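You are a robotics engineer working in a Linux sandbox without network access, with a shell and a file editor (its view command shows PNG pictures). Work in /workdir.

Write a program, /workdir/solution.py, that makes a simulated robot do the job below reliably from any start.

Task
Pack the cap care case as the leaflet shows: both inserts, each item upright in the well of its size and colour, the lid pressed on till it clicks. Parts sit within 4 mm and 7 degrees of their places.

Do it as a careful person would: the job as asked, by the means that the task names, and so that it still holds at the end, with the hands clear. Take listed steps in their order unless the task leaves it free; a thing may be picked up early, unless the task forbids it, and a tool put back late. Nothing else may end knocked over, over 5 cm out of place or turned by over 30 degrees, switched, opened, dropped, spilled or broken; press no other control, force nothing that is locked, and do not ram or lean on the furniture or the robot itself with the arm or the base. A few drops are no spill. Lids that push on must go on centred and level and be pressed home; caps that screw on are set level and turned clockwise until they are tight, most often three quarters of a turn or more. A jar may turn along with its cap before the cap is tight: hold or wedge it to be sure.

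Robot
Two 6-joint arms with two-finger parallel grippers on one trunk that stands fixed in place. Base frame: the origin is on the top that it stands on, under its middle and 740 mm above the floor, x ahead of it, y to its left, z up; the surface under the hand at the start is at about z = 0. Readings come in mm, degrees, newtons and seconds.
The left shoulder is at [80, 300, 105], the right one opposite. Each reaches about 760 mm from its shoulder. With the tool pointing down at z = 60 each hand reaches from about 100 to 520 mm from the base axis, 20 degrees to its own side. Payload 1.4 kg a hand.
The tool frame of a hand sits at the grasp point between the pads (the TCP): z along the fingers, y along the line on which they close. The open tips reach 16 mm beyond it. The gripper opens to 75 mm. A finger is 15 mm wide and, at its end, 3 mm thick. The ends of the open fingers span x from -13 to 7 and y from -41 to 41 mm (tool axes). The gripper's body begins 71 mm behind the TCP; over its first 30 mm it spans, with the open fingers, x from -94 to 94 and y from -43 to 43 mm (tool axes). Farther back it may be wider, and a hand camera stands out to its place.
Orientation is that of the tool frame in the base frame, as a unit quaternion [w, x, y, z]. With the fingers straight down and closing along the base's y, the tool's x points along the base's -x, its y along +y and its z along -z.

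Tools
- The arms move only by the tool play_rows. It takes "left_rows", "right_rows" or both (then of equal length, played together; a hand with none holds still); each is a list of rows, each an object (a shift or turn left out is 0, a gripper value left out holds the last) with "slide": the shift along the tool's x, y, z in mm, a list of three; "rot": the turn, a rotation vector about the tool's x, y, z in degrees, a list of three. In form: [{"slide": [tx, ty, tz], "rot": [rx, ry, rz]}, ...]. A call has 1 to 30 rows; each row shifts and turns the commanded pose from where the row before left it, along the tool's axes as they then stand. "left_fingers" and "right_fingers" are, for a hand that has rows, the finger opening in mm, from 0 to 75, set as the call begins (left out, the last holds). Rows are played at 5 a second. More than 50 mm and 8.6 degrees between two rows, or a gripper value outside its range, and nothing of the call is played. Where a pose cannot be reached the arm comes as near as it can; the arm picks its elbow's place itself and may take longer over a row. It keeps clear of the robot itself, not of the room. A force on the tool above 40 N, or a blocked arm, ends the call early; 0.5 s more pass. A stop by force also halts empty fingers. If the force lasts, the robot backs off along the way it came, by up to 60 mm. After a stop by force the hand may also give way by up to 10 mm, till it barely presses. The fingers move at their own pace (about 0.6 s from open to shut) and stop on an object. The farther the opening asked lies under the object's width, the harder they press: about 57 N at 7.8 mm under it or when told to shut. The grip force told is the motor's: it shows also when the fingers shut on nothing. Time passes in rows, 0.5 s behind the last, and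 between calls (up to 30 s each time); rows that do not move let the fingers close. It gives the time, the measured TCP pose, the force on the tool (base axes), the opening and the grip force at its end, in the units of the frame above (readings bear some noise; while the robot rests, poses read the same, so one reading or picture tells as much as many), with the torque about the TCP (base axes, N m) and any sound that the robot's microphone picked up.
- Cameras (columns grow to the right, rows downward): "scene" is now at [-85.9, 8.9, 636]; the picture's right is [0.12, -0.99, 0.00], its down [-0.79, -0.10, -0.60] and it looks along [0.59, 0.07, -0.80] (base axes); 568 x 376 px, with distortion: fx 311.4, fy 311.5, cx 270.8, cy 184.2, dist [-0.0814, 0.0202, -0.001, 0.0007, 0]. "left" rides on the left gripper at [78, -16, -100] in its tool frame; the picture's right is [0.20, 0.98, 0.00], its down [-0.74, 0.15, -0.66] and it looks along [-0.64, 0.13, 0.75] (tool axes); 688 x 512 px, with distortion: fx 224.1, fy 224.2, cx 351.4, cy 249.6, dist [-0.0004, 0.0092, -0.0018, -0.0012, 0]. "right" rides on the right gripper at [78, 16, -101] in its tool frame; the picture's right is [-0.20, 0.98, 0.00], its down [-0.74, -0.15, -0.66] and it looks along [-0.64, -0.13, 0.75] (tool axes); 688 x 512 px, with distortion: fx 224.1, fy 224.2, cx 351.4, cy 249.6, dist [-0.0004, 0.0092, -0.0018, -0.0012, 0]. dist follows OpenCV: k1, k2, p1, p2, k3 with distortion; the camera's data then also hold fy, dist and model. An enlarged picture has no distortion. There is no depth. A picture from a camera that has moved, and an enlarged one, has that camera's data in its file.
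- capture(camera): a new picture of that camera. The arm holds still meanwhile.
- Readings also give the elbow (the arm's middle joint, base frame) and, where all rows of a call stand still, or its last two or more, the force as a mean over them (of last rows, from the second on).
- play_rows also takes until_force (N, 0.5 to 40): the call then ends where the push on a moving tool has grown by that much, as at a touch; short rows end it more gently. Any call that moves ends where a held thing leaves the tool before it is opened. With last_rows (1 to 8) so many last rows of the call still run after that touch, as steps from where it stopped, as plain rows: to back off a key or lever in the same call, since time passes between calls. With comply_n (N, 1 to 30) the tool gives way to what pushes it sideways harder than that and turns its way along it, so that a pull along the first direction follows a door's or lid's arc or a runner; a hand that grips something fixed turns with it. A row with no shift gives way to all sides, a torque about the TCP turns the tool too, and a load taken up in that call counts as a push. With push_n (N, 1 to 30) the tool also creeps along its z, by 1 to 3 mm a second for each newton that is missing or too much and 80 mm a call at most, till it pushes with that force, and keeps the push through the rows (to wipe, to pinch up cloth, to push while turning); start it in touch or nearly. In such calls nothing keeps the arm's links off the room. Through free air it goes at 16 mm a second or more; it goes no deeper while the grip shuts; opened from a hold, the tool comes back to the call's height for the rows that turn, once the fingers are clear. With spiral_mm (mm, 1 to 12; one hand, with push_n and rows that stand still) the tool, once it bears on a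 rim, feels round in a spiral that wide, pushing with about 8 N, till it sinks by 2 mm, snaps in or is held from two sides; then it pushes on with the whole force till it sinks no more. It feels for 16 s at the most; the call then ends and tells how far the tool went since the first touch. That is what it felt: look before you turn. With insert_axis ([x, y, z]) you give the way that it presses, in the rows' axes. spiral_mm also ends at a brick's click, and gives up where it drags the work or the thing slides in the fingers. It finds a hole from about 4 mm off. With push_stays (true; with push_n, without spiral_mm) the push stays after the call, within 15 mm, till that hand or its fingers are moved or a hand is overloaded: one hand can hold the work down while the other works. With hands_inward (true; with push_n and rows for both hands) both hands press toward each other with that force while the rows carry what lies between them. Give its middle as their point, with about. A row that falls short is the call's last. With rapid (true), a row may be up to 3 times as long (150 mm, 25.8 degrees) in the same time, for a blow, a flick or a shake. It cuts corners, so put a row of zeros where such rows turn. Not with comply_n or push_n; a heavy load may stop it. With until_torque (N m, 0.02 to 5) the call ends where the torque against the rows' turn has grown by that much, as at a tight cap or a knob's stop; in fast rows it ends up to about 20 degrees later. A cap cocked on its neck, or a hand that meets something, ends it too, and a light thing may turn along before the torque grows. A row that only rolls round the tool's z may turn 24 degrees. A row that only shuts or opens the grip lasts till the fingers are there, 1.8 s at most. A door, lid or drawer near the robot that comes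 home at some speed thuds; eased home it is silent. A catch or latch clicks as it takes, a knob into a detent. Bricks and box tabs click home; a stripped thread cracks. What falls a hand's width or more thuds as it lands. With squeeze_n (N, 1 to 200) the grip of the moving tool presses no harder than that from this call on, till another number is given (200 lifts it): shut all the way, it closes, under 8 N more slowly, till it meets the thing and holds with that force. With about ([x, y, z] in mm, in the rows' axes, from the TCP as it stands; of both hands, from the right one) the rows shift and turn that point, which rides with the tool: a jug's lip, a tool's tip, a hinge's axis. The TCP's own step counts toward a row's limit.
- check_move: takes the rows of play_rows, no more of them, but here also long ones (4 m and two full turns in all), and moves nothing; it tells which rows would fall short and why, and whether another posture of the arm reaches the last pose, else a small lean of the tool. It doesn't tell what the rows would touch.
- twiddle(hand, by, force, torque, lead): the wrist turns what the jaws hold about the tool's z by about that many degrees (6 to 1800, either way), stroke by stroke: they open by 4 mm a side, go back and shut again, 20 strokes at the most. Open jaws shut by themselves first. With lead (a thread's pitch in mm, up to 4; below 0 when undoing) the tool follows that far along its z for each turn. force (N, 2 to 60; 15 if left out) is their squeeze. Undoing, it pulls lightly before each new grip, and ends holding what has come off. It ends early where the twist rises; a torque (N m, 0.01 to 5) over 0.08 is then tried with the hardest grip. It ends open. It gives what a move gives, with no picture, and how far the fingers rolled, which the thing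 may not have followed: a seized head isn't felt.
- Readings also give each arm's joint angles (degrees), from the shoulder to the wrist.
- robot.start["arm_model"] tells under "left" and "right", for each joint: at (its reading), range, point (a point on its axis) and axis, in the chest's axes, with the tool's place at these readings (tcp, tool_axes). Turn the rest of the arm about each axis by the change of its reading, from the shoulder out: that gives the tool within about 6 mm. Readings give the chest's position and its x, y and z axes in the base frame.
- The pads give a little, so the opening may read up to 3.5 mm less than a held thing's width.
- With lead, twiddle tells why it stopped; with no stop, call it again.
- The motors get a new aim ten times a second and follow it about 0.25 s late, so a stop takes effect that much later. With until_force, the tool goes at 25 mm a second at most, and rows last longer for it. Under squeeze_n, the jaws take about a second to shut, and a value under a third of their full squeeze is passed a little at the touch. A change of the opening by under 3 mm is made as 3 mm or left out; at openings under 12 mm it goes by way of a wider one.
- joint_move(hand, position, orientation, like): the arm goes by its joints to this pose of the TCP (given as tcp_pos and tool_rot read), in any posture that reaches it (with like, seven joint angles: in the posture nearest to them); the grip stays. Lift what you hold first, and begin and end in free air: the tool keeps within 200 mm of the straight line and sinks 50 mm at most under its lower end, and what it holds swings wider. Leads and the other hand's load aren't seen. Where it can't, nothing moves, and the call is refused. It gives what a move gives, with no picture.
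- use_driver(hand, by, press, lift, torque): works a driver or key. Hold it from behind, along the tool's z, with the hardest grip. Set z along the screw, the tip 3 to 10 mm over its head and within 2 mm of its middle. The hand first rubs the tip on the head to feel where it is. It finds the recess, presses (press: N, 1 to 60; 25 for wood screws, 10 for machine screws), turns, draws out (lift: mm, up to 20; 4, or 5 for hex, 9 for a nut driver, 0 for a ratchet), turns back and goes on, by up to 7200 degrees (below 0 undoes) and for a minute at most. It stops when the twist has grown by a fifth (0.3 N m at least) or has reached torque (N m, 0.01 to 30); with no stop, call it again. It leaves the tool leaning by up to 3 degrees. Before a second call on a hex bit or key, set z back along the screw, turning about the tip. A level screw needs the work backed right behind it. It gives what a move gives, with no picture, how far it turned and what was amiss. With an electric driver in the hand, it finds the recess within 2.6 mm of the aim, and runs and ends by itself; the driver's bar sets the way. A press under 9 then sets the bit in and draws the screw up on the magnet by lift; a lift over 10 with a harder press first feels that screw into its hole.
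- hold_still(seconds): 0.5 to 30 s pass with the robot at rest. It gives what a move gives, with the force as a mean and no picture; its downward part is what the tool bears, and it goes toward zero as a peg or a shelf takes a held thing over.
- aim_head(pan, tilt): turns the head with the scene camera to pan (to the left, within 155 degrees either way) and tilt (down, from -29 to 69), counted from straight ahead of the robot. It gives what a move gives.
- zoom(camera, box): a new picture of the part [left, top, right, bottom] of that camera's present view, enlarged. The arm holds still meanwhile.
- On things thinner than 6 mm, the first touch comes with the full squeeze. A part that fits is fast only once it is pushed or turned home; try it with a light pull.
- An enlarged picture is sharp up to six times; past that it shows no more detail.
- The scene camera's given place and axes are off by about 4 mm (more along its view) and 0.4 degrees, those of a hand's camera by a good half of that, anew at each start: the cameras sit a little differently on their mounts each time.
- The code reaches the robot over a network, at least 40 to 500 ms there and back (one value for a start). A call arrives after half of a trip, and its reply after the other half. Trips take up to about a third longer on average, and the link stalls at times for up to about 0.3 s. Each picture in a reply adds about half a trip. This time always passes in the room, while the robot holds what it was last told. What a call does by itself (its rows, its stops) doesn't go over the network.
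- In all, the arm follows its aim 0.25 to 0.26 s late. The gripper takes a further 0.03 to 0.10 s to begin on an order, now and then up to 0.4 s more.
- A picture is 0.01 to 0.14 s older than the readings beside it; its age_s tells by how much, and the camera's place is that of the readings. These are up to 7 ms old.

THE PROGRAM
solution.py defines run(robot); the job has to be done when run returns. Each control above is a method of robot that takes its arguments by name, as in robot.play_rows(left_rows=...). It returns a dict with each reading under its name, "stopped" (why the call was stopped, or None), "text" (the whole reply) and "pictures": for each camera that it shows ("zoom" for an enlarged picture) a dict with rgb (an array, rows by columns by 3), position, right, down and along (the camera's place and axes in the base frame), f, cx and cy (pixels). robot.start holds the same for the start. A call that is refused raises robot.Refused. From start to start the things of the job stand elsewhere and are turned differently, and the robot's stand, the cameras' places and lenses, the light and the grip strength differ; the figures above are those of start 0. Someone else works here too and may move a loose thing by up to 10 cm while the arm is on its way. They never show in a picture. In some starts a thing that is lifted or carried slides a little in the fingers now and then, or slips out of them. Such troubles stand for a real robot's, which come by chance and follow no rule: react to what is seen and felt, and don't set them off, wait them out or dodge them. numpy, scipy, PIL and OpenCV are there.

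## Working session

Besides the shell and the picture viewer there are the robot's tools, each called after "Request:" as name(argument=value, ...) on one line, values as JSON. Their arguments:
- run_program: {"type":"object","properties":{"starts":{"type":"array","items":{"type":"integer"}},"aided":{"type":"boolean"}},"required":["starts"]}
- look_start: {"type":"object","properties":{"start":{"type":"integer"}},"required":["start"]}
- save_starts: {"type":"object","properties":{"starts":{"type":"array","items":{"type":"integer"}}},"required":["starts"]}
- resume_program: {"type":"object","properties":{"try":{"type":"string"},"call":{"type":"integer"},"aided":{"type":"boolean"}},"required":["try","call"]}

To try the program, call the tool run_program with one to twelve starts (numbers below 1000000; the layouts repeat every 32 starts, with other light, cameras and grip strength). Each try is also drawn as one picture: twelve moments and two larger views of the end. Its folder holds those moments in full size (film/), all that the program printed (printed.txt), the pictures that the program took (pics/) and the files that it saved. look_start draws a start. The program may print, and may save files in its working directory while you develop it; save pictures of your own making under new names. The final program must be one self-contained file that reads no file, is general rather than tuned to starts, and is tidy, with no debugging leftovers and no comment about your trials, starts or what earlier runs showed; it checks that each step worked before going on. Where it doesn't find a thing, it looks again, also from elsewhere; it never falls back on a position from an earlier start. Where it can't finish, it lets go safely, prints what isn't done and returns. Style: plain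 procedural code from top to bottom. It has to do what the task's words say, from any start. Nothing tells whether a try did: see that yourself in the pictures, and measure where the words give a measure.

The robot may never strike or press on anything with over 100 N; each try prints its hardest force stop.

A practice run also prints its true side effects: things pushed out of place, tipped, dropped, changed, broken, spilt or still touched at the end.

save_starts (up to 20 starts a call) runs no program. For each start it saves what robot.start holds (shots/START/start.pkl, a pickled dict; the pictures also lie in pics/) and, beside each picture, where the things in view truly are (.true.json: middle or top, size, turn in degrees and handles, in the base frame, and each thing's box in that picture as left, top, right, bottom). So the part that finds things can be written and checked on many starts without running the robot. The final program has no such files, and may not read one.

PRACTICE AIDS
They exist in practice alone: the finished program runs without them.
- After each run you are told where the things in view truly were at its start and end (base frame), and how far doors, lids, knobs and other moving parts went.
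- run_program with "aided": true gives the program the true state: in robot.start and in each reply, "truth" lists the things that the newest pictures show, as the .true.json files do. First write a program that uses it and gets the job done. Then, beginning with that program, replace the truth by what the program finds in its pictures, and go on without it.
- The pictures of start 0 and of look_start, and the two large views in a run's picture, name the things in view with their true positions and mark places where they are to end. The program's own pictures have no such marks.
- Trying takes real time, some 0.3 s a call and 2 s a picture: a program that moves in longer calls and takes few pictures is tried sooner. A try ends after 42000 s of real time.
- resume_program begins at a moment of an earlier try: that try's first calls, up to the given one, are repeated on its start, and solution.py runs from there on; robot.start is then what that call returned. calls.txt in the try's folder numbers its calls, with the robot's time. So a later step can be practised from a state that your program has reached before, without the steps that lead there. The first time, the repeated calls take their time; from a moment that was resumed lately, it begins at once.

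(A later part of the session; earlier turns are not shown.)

```bash
cd /workdir && cat src/30_arm.py src/40_vision.py
```

```text
# ---------------------------------------------------------------- the arms

HANDS = {'left': -1, 'right': 1}
LOW = np.array([-148.0, -88, 2, -88, 2, -118])
HIGH = np.array([173.0, 118, 175, 88, 178, 118])
WRIST_TO_TCP = np.array([44.0, 0.0, 166.3])
DOWN = np.diag([-1.0, 1.0, -1.0])
UPPER_ARM, FOREARM, FOREARM_CRANK = 264.0, np.hypot(245, 60), np.arctan2(60, 245)


def arm_base(hand):
    return np.array([60.0, -300.0 * HANDS[hand], 105.0])


def links(hand, joints):
    """The poses of the five links and of the tool, for one set of joint angles or for many."""
    side, q = HANDS[hand], np.moveaxis(np.asarray(joints, float), -1, 0)
    turret = pose(arm_base(hand), spin(2, side * q[0]))
    upper = turret @ pose([20, 0, 0], spin(1, q[1]))
    fore = upper @ pose([0, 0, UPPER_ARM], spin(1, q[2] - 90))
    wrist = fore @ pose([245, 0, 60], spin(1, q[3] - 90))
    neck = wrist @ pose([0, 0, -74], DOWN @ spin(0, side * (q[4] - 90)))
    return turret, upper, fore, wrist, neck, neck @ pose(rot=spin(2, side * q[5])) @ pose(WRIST_TO_TCP)


def tool_of(hand, joints):
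    return links(hand, joints)[-1]


def joints_of(hand, tool):
    """The joint angles for tool poses; out of reach, the elbow's angle falls under its limit."""
    side, rot = HANDS[hand], tool[..., :3, :3]
    centre = tool[..., :3, 3] - rot @ WRIST_TO_TCP - arm_base(hand)
    swing = np.degrees(np.arctan2(centre[..., 1], centre[..., 0]))
    rot = spin(2, -swing) @ rot
    lean = np.degrees(np.arcsin(np.clip(-rot[..., 1, 2], -1, 1)))
    pitch = np.degrees(np.arctan2(-rot[..., 0, 2], -rot[..., 2, 2]))
    rest = np.swapaxes(spin(1, pitch) @ DOWN @ spin(0, lean), -1, -2) @ rot
    out = norm(centre[..., :2]) - 20 + 74 * np.sin(np.radians(pitch))
    up = centre[..., 2] + 74 * np.cos(np.radians(pitch))
    cosine = (out ** 2 + up ** 2 - UPPER_ARM ** 2 - FOREARM ** 2) / (2 * UPPER_ARM * FOREARM)
    bend = np.arccos(np.clip(cosine, -1, 1))
    shoulder = np.degrees(np.arctan2(out, up) - np.arctan2(FOREARM * np.sin(bend), UPPER_ARM + FOREARM * np.cos(bend)))
    elbow = np.degrees(bend + FOREARM_CRANK)
    return np.stack([side * swing, shoulder, np.where(cosine > 1, -100 * cosine, elbow),
                     wrap(pitch + 180 - shoulder - elbow), 90 + side * lean, side * yaw_of(rest)], -1)


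def slack(joints):
    """How many degrees the joints stay short of their limits and the elbow short of straight."""
    return np.minimum(joints - np.maximum(LOW, [-148, -88, 24, -88, 12, -118]), np.minimum(HIGH, [173, 118, 175, 88, 168, 118]) - joints).min(-1)


def grip_turn(yaw, tilt):
    """The tool's axes: fingers down and closing across yaw, then tilted toward yaw about the line they close on."""
    return spin(2, yaw) @ spin(1, -np.asarray(tilt, float)) @ DOWN


def tool_read(reply, hand):
    w, x, y, z = reply[hand + '_tool_rot']
    return pose(reply[hand + '_tcp_pos'], Rotation.from_quat([x, y, z, w]).as_matrix())


def joint_line(hand, start, goal, length=40.0, angle=7.0):
    """Joint angles from start to goal, in steps that move the tool by that length and angle at most."""
    tools = tool_of(hand, np.linspace(start, goal, 25))
    steps = step_of(inverse(tools[:-1]) @ tools[1:])
    count = 24 * max(norm(steps[:, :3]).max() / length, norm(steps[:, 3:]).max() / angle)
    return np.linspace(start, goal, int(count) + 2)[1:]


def gravity(hand, joints):
    """The torque (N m) that the arm's own weight puts on joints 2 to 5."""
    turret, upper, fore, wrist, neck, tool = links(hand, joints)
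    pivots = [frame[..., :3, 3] for frame in (upper, fore, wrist, neck)]
    centres = [(a + b) / 2 for a, b in zip(pivots, pivots[1:])] + [carry(tool, [[-38, 0, -90]])[..., 0, :]]
    axes = [turret[..., :3, 1]] * 3 + [HANDS[hand] * neck[..., :3, 0]]
    torques = []
    for j in range(4):
        lever = sum(mass * (centre - pivots[j]) for mass, centre in zip((1.4, 1.0, 0.8, 0.6)[j:], centres[j:]))
        torques.append(0.00981 * (lever[..., 0] * axes[j][..., 1] - lever[..., 1] * axes[j][..., 0]))
    return np.stack(torques, -1)


def ball_row(start, end, radius, count):
    return np.c_[np.linspace(start, end, count), np.full(count, radius)]


# The finger from tip to root: z in the tool's axes, x of its back edge, thickness. Its front edge is at x = 7.
FINGER = np.array([[16, -9, 3], [6, -13, 4], [-4, -19, 6], [-12, -25, 7.5], [-20, -32, 9], [-30, -42, 12],
                   [-40, -52, 16], [-50, -68, 21], [-60, -95, 26], [-72, -95, 30]], float)
FINGER_POINTS = np.array([(x, y, z) for z, back, thick in FINGER for y in (0, thick)
                          for x in np.linspace(back, 7, int((7 - back) / (9 if z > -35 else 14)) + 2)])
FINGER_PLANES = np.unique(ConvexHull(FINGER_POINTS).equations.round(4), axis=0) * [1, 1, 1, -1]
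PALM_BALLS = np.vstack([ball_row((-85, y, -85), (-4, y, -85), 15, 6) for y in (-36, -12, 12, 36)]
                       + [ball_row((-44, 0, -166), (-44, 0, -115), 34, 3)])
LINK_BALLS = [np.zeros((0, 4)), ball_row((0, 0, 120), (0, 0, 264), 42, 5), ball_row((30, 0, 50), (245, 0, 60), 40, 7),
              np.vstack([ball_row((0, 0, -35), (0, 0, -74), 42, 2), ball_row((45, 0, -74), (75, 0, -74), 37, 2)]), np.zeros((0, 4))]
LINK_BOXES = [(0, box_planes((-34, -34, -105), (34, 34, -35))), (0, box_planes((-20, -42, -40), (50, 42, 30))),
              (1, box_planes((-22, -28, 0), (22, 28, 240))), (2, box_planes((-40, -40, -32), (32, 40, 60))),
              (2, box_planes((0, -25, 38), (275, 25, 85))), (3, box_planes((-35, -35, -105), (35, 35, 0))),
              (3, box_planes((35, -32, -106), (100, 32, -42))), (4, box_planes((-30, -30, 0), (30, 30, 70)))]
TURRETS = [box_planes(arm_base(hand) - (55, 55, 105), arm_base(hand) + 55) for hand in HANDS]
STAND = [box_planes((-45, -45, 0), (45, 45, 60)), box_planes((-120, -25, 0), (10, 25, 200)),
         box_planes((22, 198, -5), (98, 402, 8)), box_planes((22, -402, -5), (98, -198, 8))]


def hand_balls(hand, opening):
    """The gripper and its camera as balls (x, y, z, radius) in the tool's axes."""
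    finger = np.c_[FINGER_POINTS + [0, opening / 2, 0], np.zeros(len(FINGER_POINTS))]
    lens = (84, 16 * HANDS[hand], -107)
    return np.vstack([finger, finger * [1, -1, 1, 1], PALM_BALLS, [[*lens, 21]], ball_row((-10, 0, -150), lens, 9, 7)])


def hand_solids(opening):
    """The fingers and the palm as solids in the tool's axes."""
    finger = FINGER_PLANES + np.outer(FINGER_PLANES[:, 1], [0, 0, 0, opening / 2])
    half = max(50, opening / 2 + 30)
    return [finger, finger * [1, -1, 1, 1], box_planes((-100, -half, -101), (11, half, -70))]


# ---------------------------------------------------------------- matching a thing to a picture

GRAZING = 0.12  # a face seen flatter than this cosine mirrors what lies behind it

def pixels(view, points):
    """Where points, given in the camera's axes, appear in the picture."""
    depth = np.maximum(points[..., 2], 1.0)
    x, y = np.clip(points[..., 0] / depth, -2.5, 2.5), np.clip(points[..., 1] / depth, -2.5, 2.5)
    if 'dist' in view:
        k1, k2, p1, p2 = view['dist'][:4]
        r2 = x * x + y * y
        swell = 1 + k1 * r2 + k2 * r2 * r2
        x, y = x * swell + 2 * p1 * x * y + p2 * (r2 + 2 * x * x), y * swell + p1 * (r2 + 2 * y * y) + 2 * p2 * x * y
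    return np.stack([view['cx'] + view['f'] * x, view['cy'] + view.get('fy', view['f']) * y], -1)


def probe(image, places):
    """The image's values at places between its pixels."""
    count = places.size // 2
    flat = np.zeros((count // 256 + 1, 256, 2), np.float32)
    flat.reshape(-1, 2)[:count] = places.reshape(-1, 2)
    values = cv2.remap(image, flat, None, cv2.INTER_LINEAR).reshape((-1,) + image.shape[2:])
    return values[:count].reshape(places.shape[:-1] + image.shape[2:])


def blurred(view, blur):
    """The picture's tones (log of the colour, balanced on the table's wood), smoothed by so many pixels."""
    if blur not in view['tones']:
        view['tones'][blur] = np.log(cv2.GaussianBlur(view['image'], (0, 0), blur) + 20)
    return view['tones'][blur]


def hidden(points, eye, solids, shrink=0.4):
    """Whether the line of sight to each point passes through one of the solids."""
    out = np.zeros(len(points), bool)
    for planes in solids:
        start = points @ planes[:, :3].T - planes[:, 3] + shrink
        slope = (eye - points) @ planes[:, :3].T
        cross = -start / np.where(np.abs(slope) < 1e-9, 1e-9, slope)
        enter = np.where(slope <= -1e-9, cross, 0).max(1, initial=0)
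        leave = np.where(slope > -1e-9, cross, 1).min(1, initial=1)
        out |= enter < leave
    return out


def features(view, shape, seen, blockers):
    """The edge points and colour spots of a shape that show when its pose in the camera's axes is seen."""
    back = inverse(seen)
    eye, table = back[:3, 3], shape['edges']
    core, along, across, face, other, contrast = (table[:, i:i + 3] for i in range(0, 18, 3))
    sight = unit(eye - core)
    first, second = (face * sight).sum(1), (other * sight).sum(1)
    outline = (first > GRAZING) != (second > GRAZING)
    sideways = unit(np.cross(along, sight))
    sideways *= np.sign((sideways * across).sum(1))[:, None]
    across = np.where(outline[:, None], sideways, across)
    flat = (face * other).sum(1) > 0.9
    weight = np.where(outline, 1.0, table[:, 19]) * (np.maximum(first, second) > np.where(flat, 0.25, GRAZING))
    rows = [np.c_[core + across * table[:, 18:19], along, across, contrast, weight, outline]]
    for radius, heights in shape['flanks']:
        swing = np.degrees(np.arccos(min(1.0, radius / max(norm(eye[:2]), 1e-6))))
        for sign in (-1, 1):
            normal = spin(2, sign * swing) @ unit(eye * [1, 1, 0])
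            rest = np.tile([*UP, *normal, 0, 0, 0, 1, 1], (len(heights), 1))
            rows.append(np.c_[radius * normal + heights[:, None] * UP, rest])
    edges = np.vstack(rows)
    edges = edges[edges[:, 12] > 0]
    spots = shape['spots']
    spots = spots[(unit(eye - spots[:, :3]) * spots[:, 3:6]).sum(1) > 0.3]
    solids = [moved_planes(back, planes) for planes in blockers]
    found, total = [], 0
    for table in (edges, spots):
        table = table[~hidden(table[:, :3], eye, shape['solids'][shape['clear']:], shape['shrink'])]
        total = total or max(len(table), 1)
        points = carry(seen, table[:, :3])
        free = (probe(view['free'], pixels(view, points)) > 0.99) & (points[:, 2] > 20)
        found.append(table[free & ~hidden(table[:, :3], eye, solids, -0.5)])
    edges, spots = found
    places = pixels(view, carry(seen, edges[:, :3]))
    run = pixels(view, carry(seen, edges[:, :3] + 0.1 * edges[:, 3:6])) - places
    normals = unit(run[:, ::-1] * [1, -1])
    away = pixels(view, carry(seen, edges[:, :3] + 0.1 * edges[:, 6:9])) - places
    normals *= np.sign((normals * away).sum(1))[:, None]
    return dict(points=edges[:, :3], across=edges[:, 6:9], contrast=edges[:, 9:12], weight=edges[:, 12],
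                outline=edges[:, 13], places=places, normals=normals, spots=spots, seen=seen, share=len(edges) / total)


def likeness(tones, colour, upward=1.0):
    """From 0 to 1: how well tones fit a colour on a face that looks upward by so much, allowing for shade and gloss."""
    wanted = tone(colour, np.asarray(upward)[..., None])
    gap = tones - wanted
    light = gap.mean(-1)
    gap = gap - light[..., None]
    hue = wanted - wanted.mean(-1, keepdims=True)
    strength = norm(hue)
    fade = (gap * unit(hue)).sum(-1)
    off = np.maximum((gap * gap).sum(-1) - fade ** 2, 0)
    miss = (off / (0.085 + 0.1 * strength) ** 2 + (fade / (0.11 + 0.28 * strength)) ** 2
            + (light / (0.4 + 0.12 * (upward < 0.5))) ** 2)
    return np.exp(-0.5 * miss)


def strength_of(change, contrast):
    """How strongly a change of tone looks like the edge: along its contrast where that is known."""
    return np.where(norm(contrast) > 0, (change * contrast).sum(-1), norm(change))


def match(view, marks, poses, blur):
    """A smooth score for each of many poses."""
    tones = blurred(view, blur)
    pick = slice(None, None, 1 + len(marks['points']) // 160)
    places = pixels(view, carry(poses, marks['points'][pick]))
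    step = 1.2 * blur * marks['normals'][pick]
    change = strength_of(probe(tones, places + step) - probe(tones, places - step), marks['contrast'][pick])
    weight = marks['weight'][pick] * (probe(view['free'], places) > 0.99)
    score = (change / (np.abs(change) + 0.15) * weight).sum(1) / marks['weight'][pick].sum()
    return score + (0.15 if view['camera'] in HANDS else 0.5) * colour_fit(view, marks, poses, blur)


def colour_fit(view, marks, poses, blur):
    spots = marks['spots'][::1 + len(marks['spots']) // 80]
    if not len(spots):
        return 0.5
    upward = spots[:, 3:6] @ (view['pose'] @ marks['seen'])[2, :3]
    tones = probe(blurred(view, min(blur, 1.4)), pixels(view, carry(poses, spots[:, :3])))
    return (likeness(tones, spots[:, 6:], upward).sum(-1) + 0.5) / (len(spots) + 1)


def find_edges(view, marks, reach):
    """For each edge point: how far along its normal the picture's edge lies, and how sure that is."""
    offsets = np.arange(-reach - 1.0, reach + 1.01, 0.5)
    line = marks['places'][:, None] + offsets[:, None] * marks['normals'][:, None]
    side = marks['normals'][:, None, ::-1] * [1, -1]
    profile = sum(probe(view['smooth'], line + k * side) for k in (-1, 0, 1)) / 3
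    change = (profile[:, 2:] - profile[:, :-2]) / (profile.mean(1, keepdims=True) + 20)
    strength = strength_of(change, marks['contrast'][:, None])
    offsets = offsets[1:-1]
    peak = (strength[:, 1:-1] >= strength[:, :-2]) & (strength[:, 1:-1] > strength[:, 2:])
    best = np.argmax(strength[:, 1:-1] * peak * np.exp(-(offsets[1:-1] / reach) ** 2), 1) + 1
    rows = np.arange(len(best))
    before, top, after = strength[rows, best - 1], strength[rows, best], strength[rows, best + 1]
    good = peak[rows, best - 1] & (top > 0.012)
    shift = offsets[best] + good * 0.25 * (before - after) / np.minimum(before - 2 * top + after, -1e-9)
    return shift, good * top ** 2 / (top ** 2 + 0.035 ** 2)


def slopes(view, marks, seen):
    """How each edge point moves along its normal with a step of the pose, or as the outline swells."""
    shifted = np.concatenate([carry(seen @ nudge(0.01 * np.eye(6)), marks['points']),
                              carry(seen, marks['points'] + 0.01 * marks['across'] * marks['outline'][:, None])[None]])
    return ((pixels(view, shifted) - marks['places']) * marks['normals']).sum(-1).T / 0.01


def scout(view, marks, root, doubt, random):
    """The pose that matches best in a narrowing random search; root spans the steps that are in doubt, by so many pixels."""
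    steps, width = np.zeros((1, 6)), 1.2
    while doubt * width > 1.0:
        count = 900 if len(steps) == 1 and doubt > 5 else 240
        steps = np.vstack([steps, steps[np.arange(count) % len(steps)] + width * random.normal(size=(count, 6))])
        blur = 2.8 if doubt * width > 8 else 1.4 if doubt * width > 2.5 else 0.8
        score = match(view, marks, marks['seen'] @ nudge(steps @ root.T), blur) - 0.002 * (steps ** 2).sum(1)
        steps, width = steps[np.argsort(-score)[:5]], width * 0.45
    return marks['seen'] @ nudge(root @ steps[0])


def settle(view, shape, guess, spread, seen, blockers, reaches):
    """Draw a pose onto the picture's edges, which are sought within ever fewer pixels; the outline may swell a little."""
    prior = np.zeros((7, 7))
    prior[:6, :6] = np.linalg.inv(spread)
    prior[6, 6] = 1 / (0.08 + 0.2 * seen[2, 3] / view['f']) ** 2
    for reach in reaches:
        marks = features(view, shape, seen, blockers)
        if len(marks['points']) < 12:
            return None
        shift, sure = find_edges(view, marks, reach)
        slope = slopes(view, marks, seen)
        so_far, step = np.append(step_of(inverse(guess) @ seen), 0), np.zeros(7)
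        for tight in (reach, reach / 2, reach / 2.5, reach / 2.5):
            miss = shift - slope @ step
            weight = sure * marks['weight'] / (1 + (miss / tight) ** 2) ** 2
            weight = weight / (0.4 ** 2 * (1 + weight.sum() / 40))
            information = slope.T @ (slope * weight[:, None])
            step = np.linalg.solve(information + prior, slope.T @ (weight * shift) - prior @ so_far)
        evidence, start = slope.T @ (weight * shift), seen
        seen = seen @ nudge(step[:6])
    swell = information[:6, 6] / (information[6, 6] + prior[6, 6])
    met = sure * np.exp(-0.5 * (miss / (0.7 + 0.15 * view['f'] / seen[2, 3])) ** 2)
    spans = [np.linalg.det(marks['normals'].T @ (marks['normals'] * (marks['weight'] * part)[:, None])) for part in (met, 1)]
    support = np.sqrt(max(spans[0], 0) / (spans[1] + 1))
    return dict(seen=seen, start=start, information=information[:6, :6] - np.outer(swell, information[6, :6]),
                evidence=evidence[:6] - swell * evidence[6], support=support, share=marks['share'],
                quality=support * float(colour_fit(view, marks, seen, 0.8)) ** 0.5,
                merit=support - 0.002 * (so_far + step)[:6] @ prior[:6, :6] @ (so_far + step)[:6])


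def locate(view, shape, guess, spread, blockers, rounds):
    """Fit a thing's pose in the camera's axes, from a guess whose steps have the covariance spread; the best of some rounds.

    Gives the pose, the information matrix of the picture alone and a quality from 0 to 1, or None.
    """
    random, fits = np.random.default_rng(0), []
    marks = features(view, shape, guess, blockers)
    if len(marks['points']) < 12:
        return None
    root = np.linalg.cholesky(spread)
    doubt = np.percentile(norm(slopes(view, marks, guess)[:, :6] @ root), 80)
    for count in range(min(rounds, 1 + int(doubt))):
        reaches = (12.0, 8.0) * (count % 2) + (4.0, 3.0, 2.0, 2.0)
        fits.append(settle(view, shape, guess, spread, scout(view, marks, root, doubt, random), blockers, reaches))
    return max(filter(None, fits), key=lambda fit: fit['merit'], default=None)
```

```bash
cd /workdir && cat src/45_belief.py
```

```text
# ---------------------------------------------------------------- where everything is
#
# One Kalman filter holds the errors of the cameras' seats, of the arms' readings and of each thing's pose.
# An arm has: offsets of six joints, sag of four, the seat of its base, play at the tool, the seat of its camera.

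PLAY = np.array([0.9, 0.9, 0.7, 0.18, 0.18, 0.18])
ARM_DOUBT = np.r_[1.5, 2, 2, 2.5, 2.5, 2.5, 0.15, 0.15, 0.5, 0.5, 4, 4, 3, 0.3, 0.3, 0.5, PLAY, 1.5, 1.5, 2, 0.2, 0.2, 0.2]
SCENE_DOUBT = np.array([3, 3, 5, 0.35, 0.35, 0.35])
HEAD, HEAD_CAMERA = np.array([-160.0, 0.0, 694.0]), pose([91, 0, 25], [[0, 0, 1], [-1, 0, 0], [0, -1, 0]])
SIZES = {'scene': 6, 'left': 28, 'right': 28, **{name: 6 for name in SHAPES}}
SLOTS = {name: slice(end - SIZES[name], end) for name, end in zip(SIZES, itertools.accumulate(SIZES.values()))}
STATES = sum(SIZES.values())


def picture_pose(picture):
    axes = np.array([picture['right'], picture['down'], picture['along']], float).T
    return pose(picture['position'], Rotation.from_matrix(axes).as_matrix())


def new_job(robot):
    """All that the program keeps: readings, commands, and what it believes about the table."""
    start = robot.start
    doubt = np.r_[SCENE_DOUBT, ARM_DOUBT, ARM_DOUBT, np.zeros(6 * len(SHAPES))]
    job = SimpleNamespace(robot=robot, reply=start, lenses=start['pictures'], gains={},
                          aims={}, joints={}, mounts={}, openings={},
                          errors=np.zeros(STATES), cov=np.diag(doubt ** 2), frames={}, parents={}, walls=[], bare=None,
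                          last_seen={}, alarms=[], mishaps=[], packed=[], clicked=False)
    for hand in HANDS:
        job.aims[hand] = tool_read(start, hand)
        job.joints[hand] = joints_of(hand, job.aims[hand])
        job.mounts[hand] = inverse(job.aims[hand]) @ picture_pose(start['pictures'][hand])
        job.openings[hand] = start[hand + '_opening']
    return job


def base_seat(hand, errors):
    return pose(arm_base(hand)) @ nudge(errors[..., 10:16]) @ pose(-arm_base(hand))


def true_links(job, hand, joints, errors=None):
    """Where the links and the tool truly are when the joints read so."""
    errors = job.errors[SLOTS[hand]] if errors is None else errors
    bent = joints + errors[..., :6]
    bent[..., 1:5] += errors[..., 6:10] * gravity(hand, joints)
    seat = base_seat(hand, errors)
    frames = [seat @ frame for frame in links(hand, bent)]
    return frames[:-1] + [frames[-1] @ nudge(errors[..., 16:22])]


def true_tool(job, hand):
    return true_links(job, hand, job.joints[hand])[-1]


def joints_for(job, hand, tools):
    """What the joints have to read for the tool truly to stand at these poses."""
    errors = job.errors[SLOTS[hand]]
    bent = joints_of(hand, inverse(base_seat(hand, errors)) @ tools @ inverse(nudge(errors[16:22])))
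    joints = bent - errors[:6]
    joints[..., 1:5] -= errors[6:10] * gravity(hand, joints)
    return joints


def whereabouts(job, name):
    """The pose of a thing or of a hand's camera, and how it steps in its own axes with each error."""
    if name is None:
        return np.eye(4), np.zeros((6, STATES))
    errors = job.errors[SLOTS[name]]
    if name in HANDS:
        trials = errors + 0.01 * np.eye(29, 28, -1)
        frames = true_links(job, name, job.joints[name], trials)[-1] @ job.mounts[name] @ nudge(trials[:, 22:])
        slope = np.zeros((6, STATES))
        slope[:, SLOTS[name]] = step_of(inverse(frames[0]) @ frames[1:]).T / 0.01
        return frames[0], slope
    parent, slope = whereabouts(job, job.parents[name])
    frame = job.frames[name] @ nudge(errors)
    slope = adjoint(inverse(frame)) @ slope
    slope[:, SLOTS[name]] += np.eye(6)
    return parent @ frame, slope


def where(job, name):
    if name is None:
        return np.eye(4)
    if name in HANDS:
        return true_tool(job, name) @ job.mounts[name] @ nudge(job.errors[SLOTS[name]][22:])
    return where(job, job.parents[name]) @ job.frames[name] @ nudge(job.errors[SLOTS[name]])


def camera_of(job, view):
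    if view['camera'] in HANDS:
        return whereabouts(job, view['camera'])
    slope = np.zeros((6, STATES))
    slope[:, SLOTS['scene']] = np.eye(6)
    return view['pose'] @ nudge(job.errors[SLOTS['scene']]), slope


def sighting(job, view, name):
    """A thing's expected pose in the camera's axes, and how that steps with each error."""
    (camera, camera_slope), (frame, slope) = camera_of(job, view), whereabouts(job, name)
    seen = inverse(camera) @ frame
    return seen, slope - adjoint(inverse(seen)) @ camera_slope


def doubt_of(frame, shift, turn, height=0.15, lean=0.05):
    """The covariance, in a thing's own axes, of shifts and turns on the table and of small ones off it."""
    both = np.kron(np.eye(2), frame[:3, :3])
    return both.T @ np.diag([shift, shift, height, lean, lean, turn]) ** 2 @ both


def believe(job, name, frame, spread, parent=None):
    """Start afresh on a thing: its pose in the base frame, how doubtful that is, and what it rides on."""
    slot = SLOTS[name]
    job.frames[name], job.parents[name] = inverse(where(job, parent)) @ frame, parent
    job.errors[slot] = job.cov[slot, :] = job.cov[:, slot] = 0
    job.cov[slot, slot] = spread


def hand_over(job, name, parent):
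    """Let a thing ride on another parent from now on; all that is known of it stays."""
    (frame, slope), (base, base_slope) = whereabouts(job, name), whereabouts(job, parent)
    local, change = inverse(base) @ frame, np.eye(STATES)
    change[SLOTS[name]] = slope - adjoint(inverse(local)) @ base_slope
    job.cov = change @ job.cov @ change.T
    job.frames[name], job.parents[name], job.errors[SLOTS[name]] = local, parent, 0


def loosen(job, name, spread):
    """Add to the doubt about a thing's pose, or about the play of an arm."""
    slot = np.arange(STATES)[SLOTS[name]][16 * (name in HANDS):][:6]
    job.cov[np.ix_(slot, slot)] += spread


def insist(job, slope, miss, doubt):
    """Take into the filter that some measures, which step so with the errors, are greater by so much."""
    gain = job.cov @ slope.T @ np.linalg.inv(slope @ job.cov @ slope.T + np.diag(np.square(doubt)))
    job.errors = job.errors + gain @ miss
    job.cov = job.cov - gain @ slope @ job.cov


def turn_round(job, name):
    """Give a thing's own axes half a turn; all that is known of it stays."""
    slot, half = SLOTS[name], standing(0, 0, 180)
    signs = np.ones(STATES)
    signs[slot] = (-1, -1, 1, -1, -1, 1)
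    job.frames[name] = job.frames[name] @ half
    job.errors, job.cov = job.errors * signs, job.cov * np.outer(signs, signs)


def note_joints(job, hand, tool):
    """Take a new reading; the farther the arm went, the less of its play is still known."""
    joints = joints_of(hand, tool)
    keep = np.exp(-np.abs(joints - job.joints[hand]).sum() / 6)
    play = np.arange(STATES)[SLOTS[hand]][16:22]
    job.joints[hand] = joints
    job.errors[play] *= keep
    job.cov[play, :] *= keep
    job.cov[:, play] *= keep
    job.cov[play, play] += (1 - keep ** 2) * PLAY ** 2


def arm_solids(job, hand, lens=True):
    frames = true_links(job, hand, job.joints[hand])
    parts = hand_solids(job.openings[hand]) + lens * [box_planes((64, -34, -126), (102, 34, -88))]
    return [moved_planes(frames[link], box) for link, box in LINK_BOXES] + [moved_planes(frames[-1], part) for part in parts]


def blockers_of(job, view, name, seen):
    """The solids, in the camera's axes, that may hide a part of a thing seen so."""
    back = inverse(camera_of(job, view)[0])
    if 'robot' not in view:
        view['robot'] = [moved_planes(back, planes) for planes in view['arms']]
    solids = list(view['robot'])
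    middle = carry(seen, [SHAPES[name]['middle']])[0]
    for other in job.frames:
        if other == name or other == 'case lid':
            continue
        frame, shape = back @ where(job, other), SHAPES[other]
        centre = carry(frame, [shape['middle']])[0]
        nearest = middle * np.clip(centre @ middle / (middle @ middle), 0, 1)
        if norm(centre - nearest) < shape['extent'] + SHAPES[name]['extent']:
            solids += [moved_planes(frame, planes) for planes in shape['solids']]
    return solids


def shape_now(job, name):
    """A thing's shape as it is now: the eraser is squashed to the opening of the fingers that hold it."""
    if name != 'suede eraser' or job.parents[name] not in HANDS:
        return SHAPES[name]
    a, b, colour, form = ITEMS[name][3:]
    half = job.openings[job.parents[name]] / 2 + 0.15
    return stacked(item_shape(*((min(half, a), b) if half < a + 3 else (a, min(half, b))), colour, form))


def measure(job, view, name, loose=0.0, rounds=1):
    """Fit a thing to a picture near where it is expected; loose is the covariance of a chance displacement."""
    guess, slope = sighting(job, view, name)
    spread = slope @ job.cov @ slope.T + loose + np.diag([0.3, 0.3, 0.3, 0.1, 0.1, 0.1]) ** 2
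    return locate(view, shape_now(job, name), guess, spread, blockers_of(job, view, name, guess), rounds)


def learn(job, view, name, fit, loose, culprit):
    """Take a fit into the filter. Where it contradicts the filter, the culprit is taken to have been displaced."""
    turn = np.degrees(0.15 / SHAPES[name]['extent'])
    floor = np.linalg.inv(np.eye(6) + fit['information'] @ np.diag([0.12, 0.12, 0.12, turn, turn, turn]) ** 2)
    information, evidence = floor @ fit['information'], floor @ fit['evidence']
    guess, slope = sighting(job, view, name)
    gap = step_of(inverse(guess) @ fit['seen'])
    surprise = gap @ np.linalg.solve(np.eye(6) + information @ slope @ job.cov @ slope.T, information @ gap)
    if surprise > 22:
        loosen(job, culprit, loose)
    before = job.errors.copy()
    for _ in range(2):
        guess, slope = sighting(job, view, name)
        gain = job.cov @ slope.T @ np.linalg.inv(np.eye(6) + information @ slope @ job.cov @ slope.T)
        miss = step_of(inverse(guess) @ fit['start']) + slope @ (job.errors - before)
        job.errors = before + gain @ (evidence + information @ miss)
    job.cov -= gain @ information @ slope @ job.cov
    job.cov = (job.cov + job.cov.T) / 2


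def table_grid(step, centre=None, radius=None):
    """Points on the table within the robot's reach, or round a centre."""
    low, high = ((-50, -900), (740, 900)) if centre is None else (centre[:2] - radius, centre[:2] + radius)
    x, y = np.meshgrid(np.arange(low[0], high[0], step), np.arange(low[1], high[1], step), indexing='ij')
    return np.stack([x, y, 0 * x], -1)


def solids_of(job, names):
    return [moved_planes(where(job, name), planes) for name in names for planes in SHAPES[name]['solids']]


def shown(job, view, points):
    """Where points of the base frame appear in a view, and whether they lie within it."""
    local = carry(inverse(camera_of(job, view)[0]), points)
    places = pixels(view, local)
    return places, (probe(view['free'], places) > 0.99) & (local[..., 2] > 20)


def bare_points(job, view, points):
    """Which of these points of the table a view shows with nothing known in the way, and where."""
    places, inside = shown(job, view, points)
    solids = view['arms'] + job.walls + solids_of(job, job.frames)
    if 'care case' in job.frames:
        solids.append(moved_planes(where(job, 'care case'), box_planes((-153, -98, 0), (153, 98, 18))))
    inside[inside] = ~hidden(points[inside] + UP, camera_of(job, view)[0][:3, 3], solids, -4)
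    return places, inside


def wood_gains(job, view):
    """The factors, pixel by pixel, that bring the table's wood to its standard colour; the last ones where none shows."""
    points = table_grid(11).reshape(-1, 3)
    points = points[(points[:, 0] > 0) & (np.abs(points[:, 1]) < 830)]
    places, bare = bare_points(job, view, points)
    tones = np.log(probe(view['rgb'], places[bare]) + 5.0)
    warmth = tones[:, 0] - tones[:, 2]
    wood = (warmth > 0.25) & (warmth < 1.2) & (np.abs(tones[:, 0] - tones[:, 1] - 0.38 * warmth) < 0.15)
    if wood.sum() < 40:
        return job.gains.get(view['camera'], 1.0)
    wood &= np.abs(warmth - np.percentile(warmth[wood], 70)) < 0.15
    usual = np.median(tones[wood], 0)
    job.gains[view['camera']] = np.array(COLOURS['wood']) / (np.exp(usual) - 5)
    rows, columns = view['rgb'].shape[:2]
    cells = np.stack(np.meshgrid(np.linspace(0, columns, 16), np.linspace(0, rows, 12)), -1)
    reach = 55 * view['f'] / norm(points[bare][wood] - view['pose'][:3, 3])
    weights = np.exp(-0.5 * (norm(cells[:, :, None] - places[bare][wood]) / reach) ** 2)
    shade = weights @ np.clip((tones[wood] - usual).mean(1), -0.7, 0.4) / (weights.sum(-1) + 1)
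    return job.gains[view['camera']] * cv2.resize(np.exp(-0.8 * shade), (columns, rows))[..., None]


def view_of(job, camera, picture):
    """A picture made ready for matching."""
    view = {key: picture[key] for key in ('f', 'fy', 'cx', 'cy', 'dist', 'rgb') if key in picture}
    view.update(camera=camera, pose=picture_pose(picture), tones={})
    if camera in HANDS:
        note_joints(job, camera, view['pose'] @ inverse(job.mounts[camera]))
    view['free'] = np.pad(np.ones(np.subtract(picture['rgb'].shape[:2], 6), np.float32), 3)
    view['arms'] = arm_solids(job, 'left', camera != 'left') + arm_solids(job, 'right', camera != 'right') + STAND
    view['image'] = (picture['rgb'] * wood_gains(job, view)).astype(np.float32)
    view['smooth'] = cv2.GaussianBlur(view['image'], (0, 0), 0.7)
    return view


def look_all(job, camera):
    return view_of(job, camera, job.robot.capture(camera=camera)['pictures'][camera])


def enlarge(job, camera, place, power):
    """A view of the camera's picture round a place in it, enlarged so many times."""
    size = np.array(job.lenses[camera]['rgb'].shape[1::-1], float)
    half = size / 2 / np.clip(power, 1.02, 6)
    middle = np.clip(place, half, size - half)
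    reply = job.robot.zoom(camera=camera, box=[*(middle - half).tolist(), *(middle + half).tolist()])
    return view_of(job, camera, reply['pictures']['zoom'])


def look(job, camera, point, radius):
    """A view that shows so many mm round a point; the head turns to it."""
    lens = job.lenses[camera]
    if camera in HANDS:
        frame = where(job, camera)
    else:
        toward = point - HEAD
        pan = np.degrees(np.arctan2(toward[1], toward[0]))
        tilt = min(68.0, np.degrees(np.arctan2(-toward[2], norm(toward[:2]))) + 2)
        job.robot.aim_head(pan=float(pan), tilt=float(tilt))
        frame = pose(HEAD, spin(2, pan) @ spin(1, tilt)) @ HEAD_CAMERA
    local = carry(inverse(frame), [point])[0]
    return enlarge(job, camera, pixels(lens, local), len(lens['rgb']) / 2 * local[2] / (lens['f'] * radius))
```

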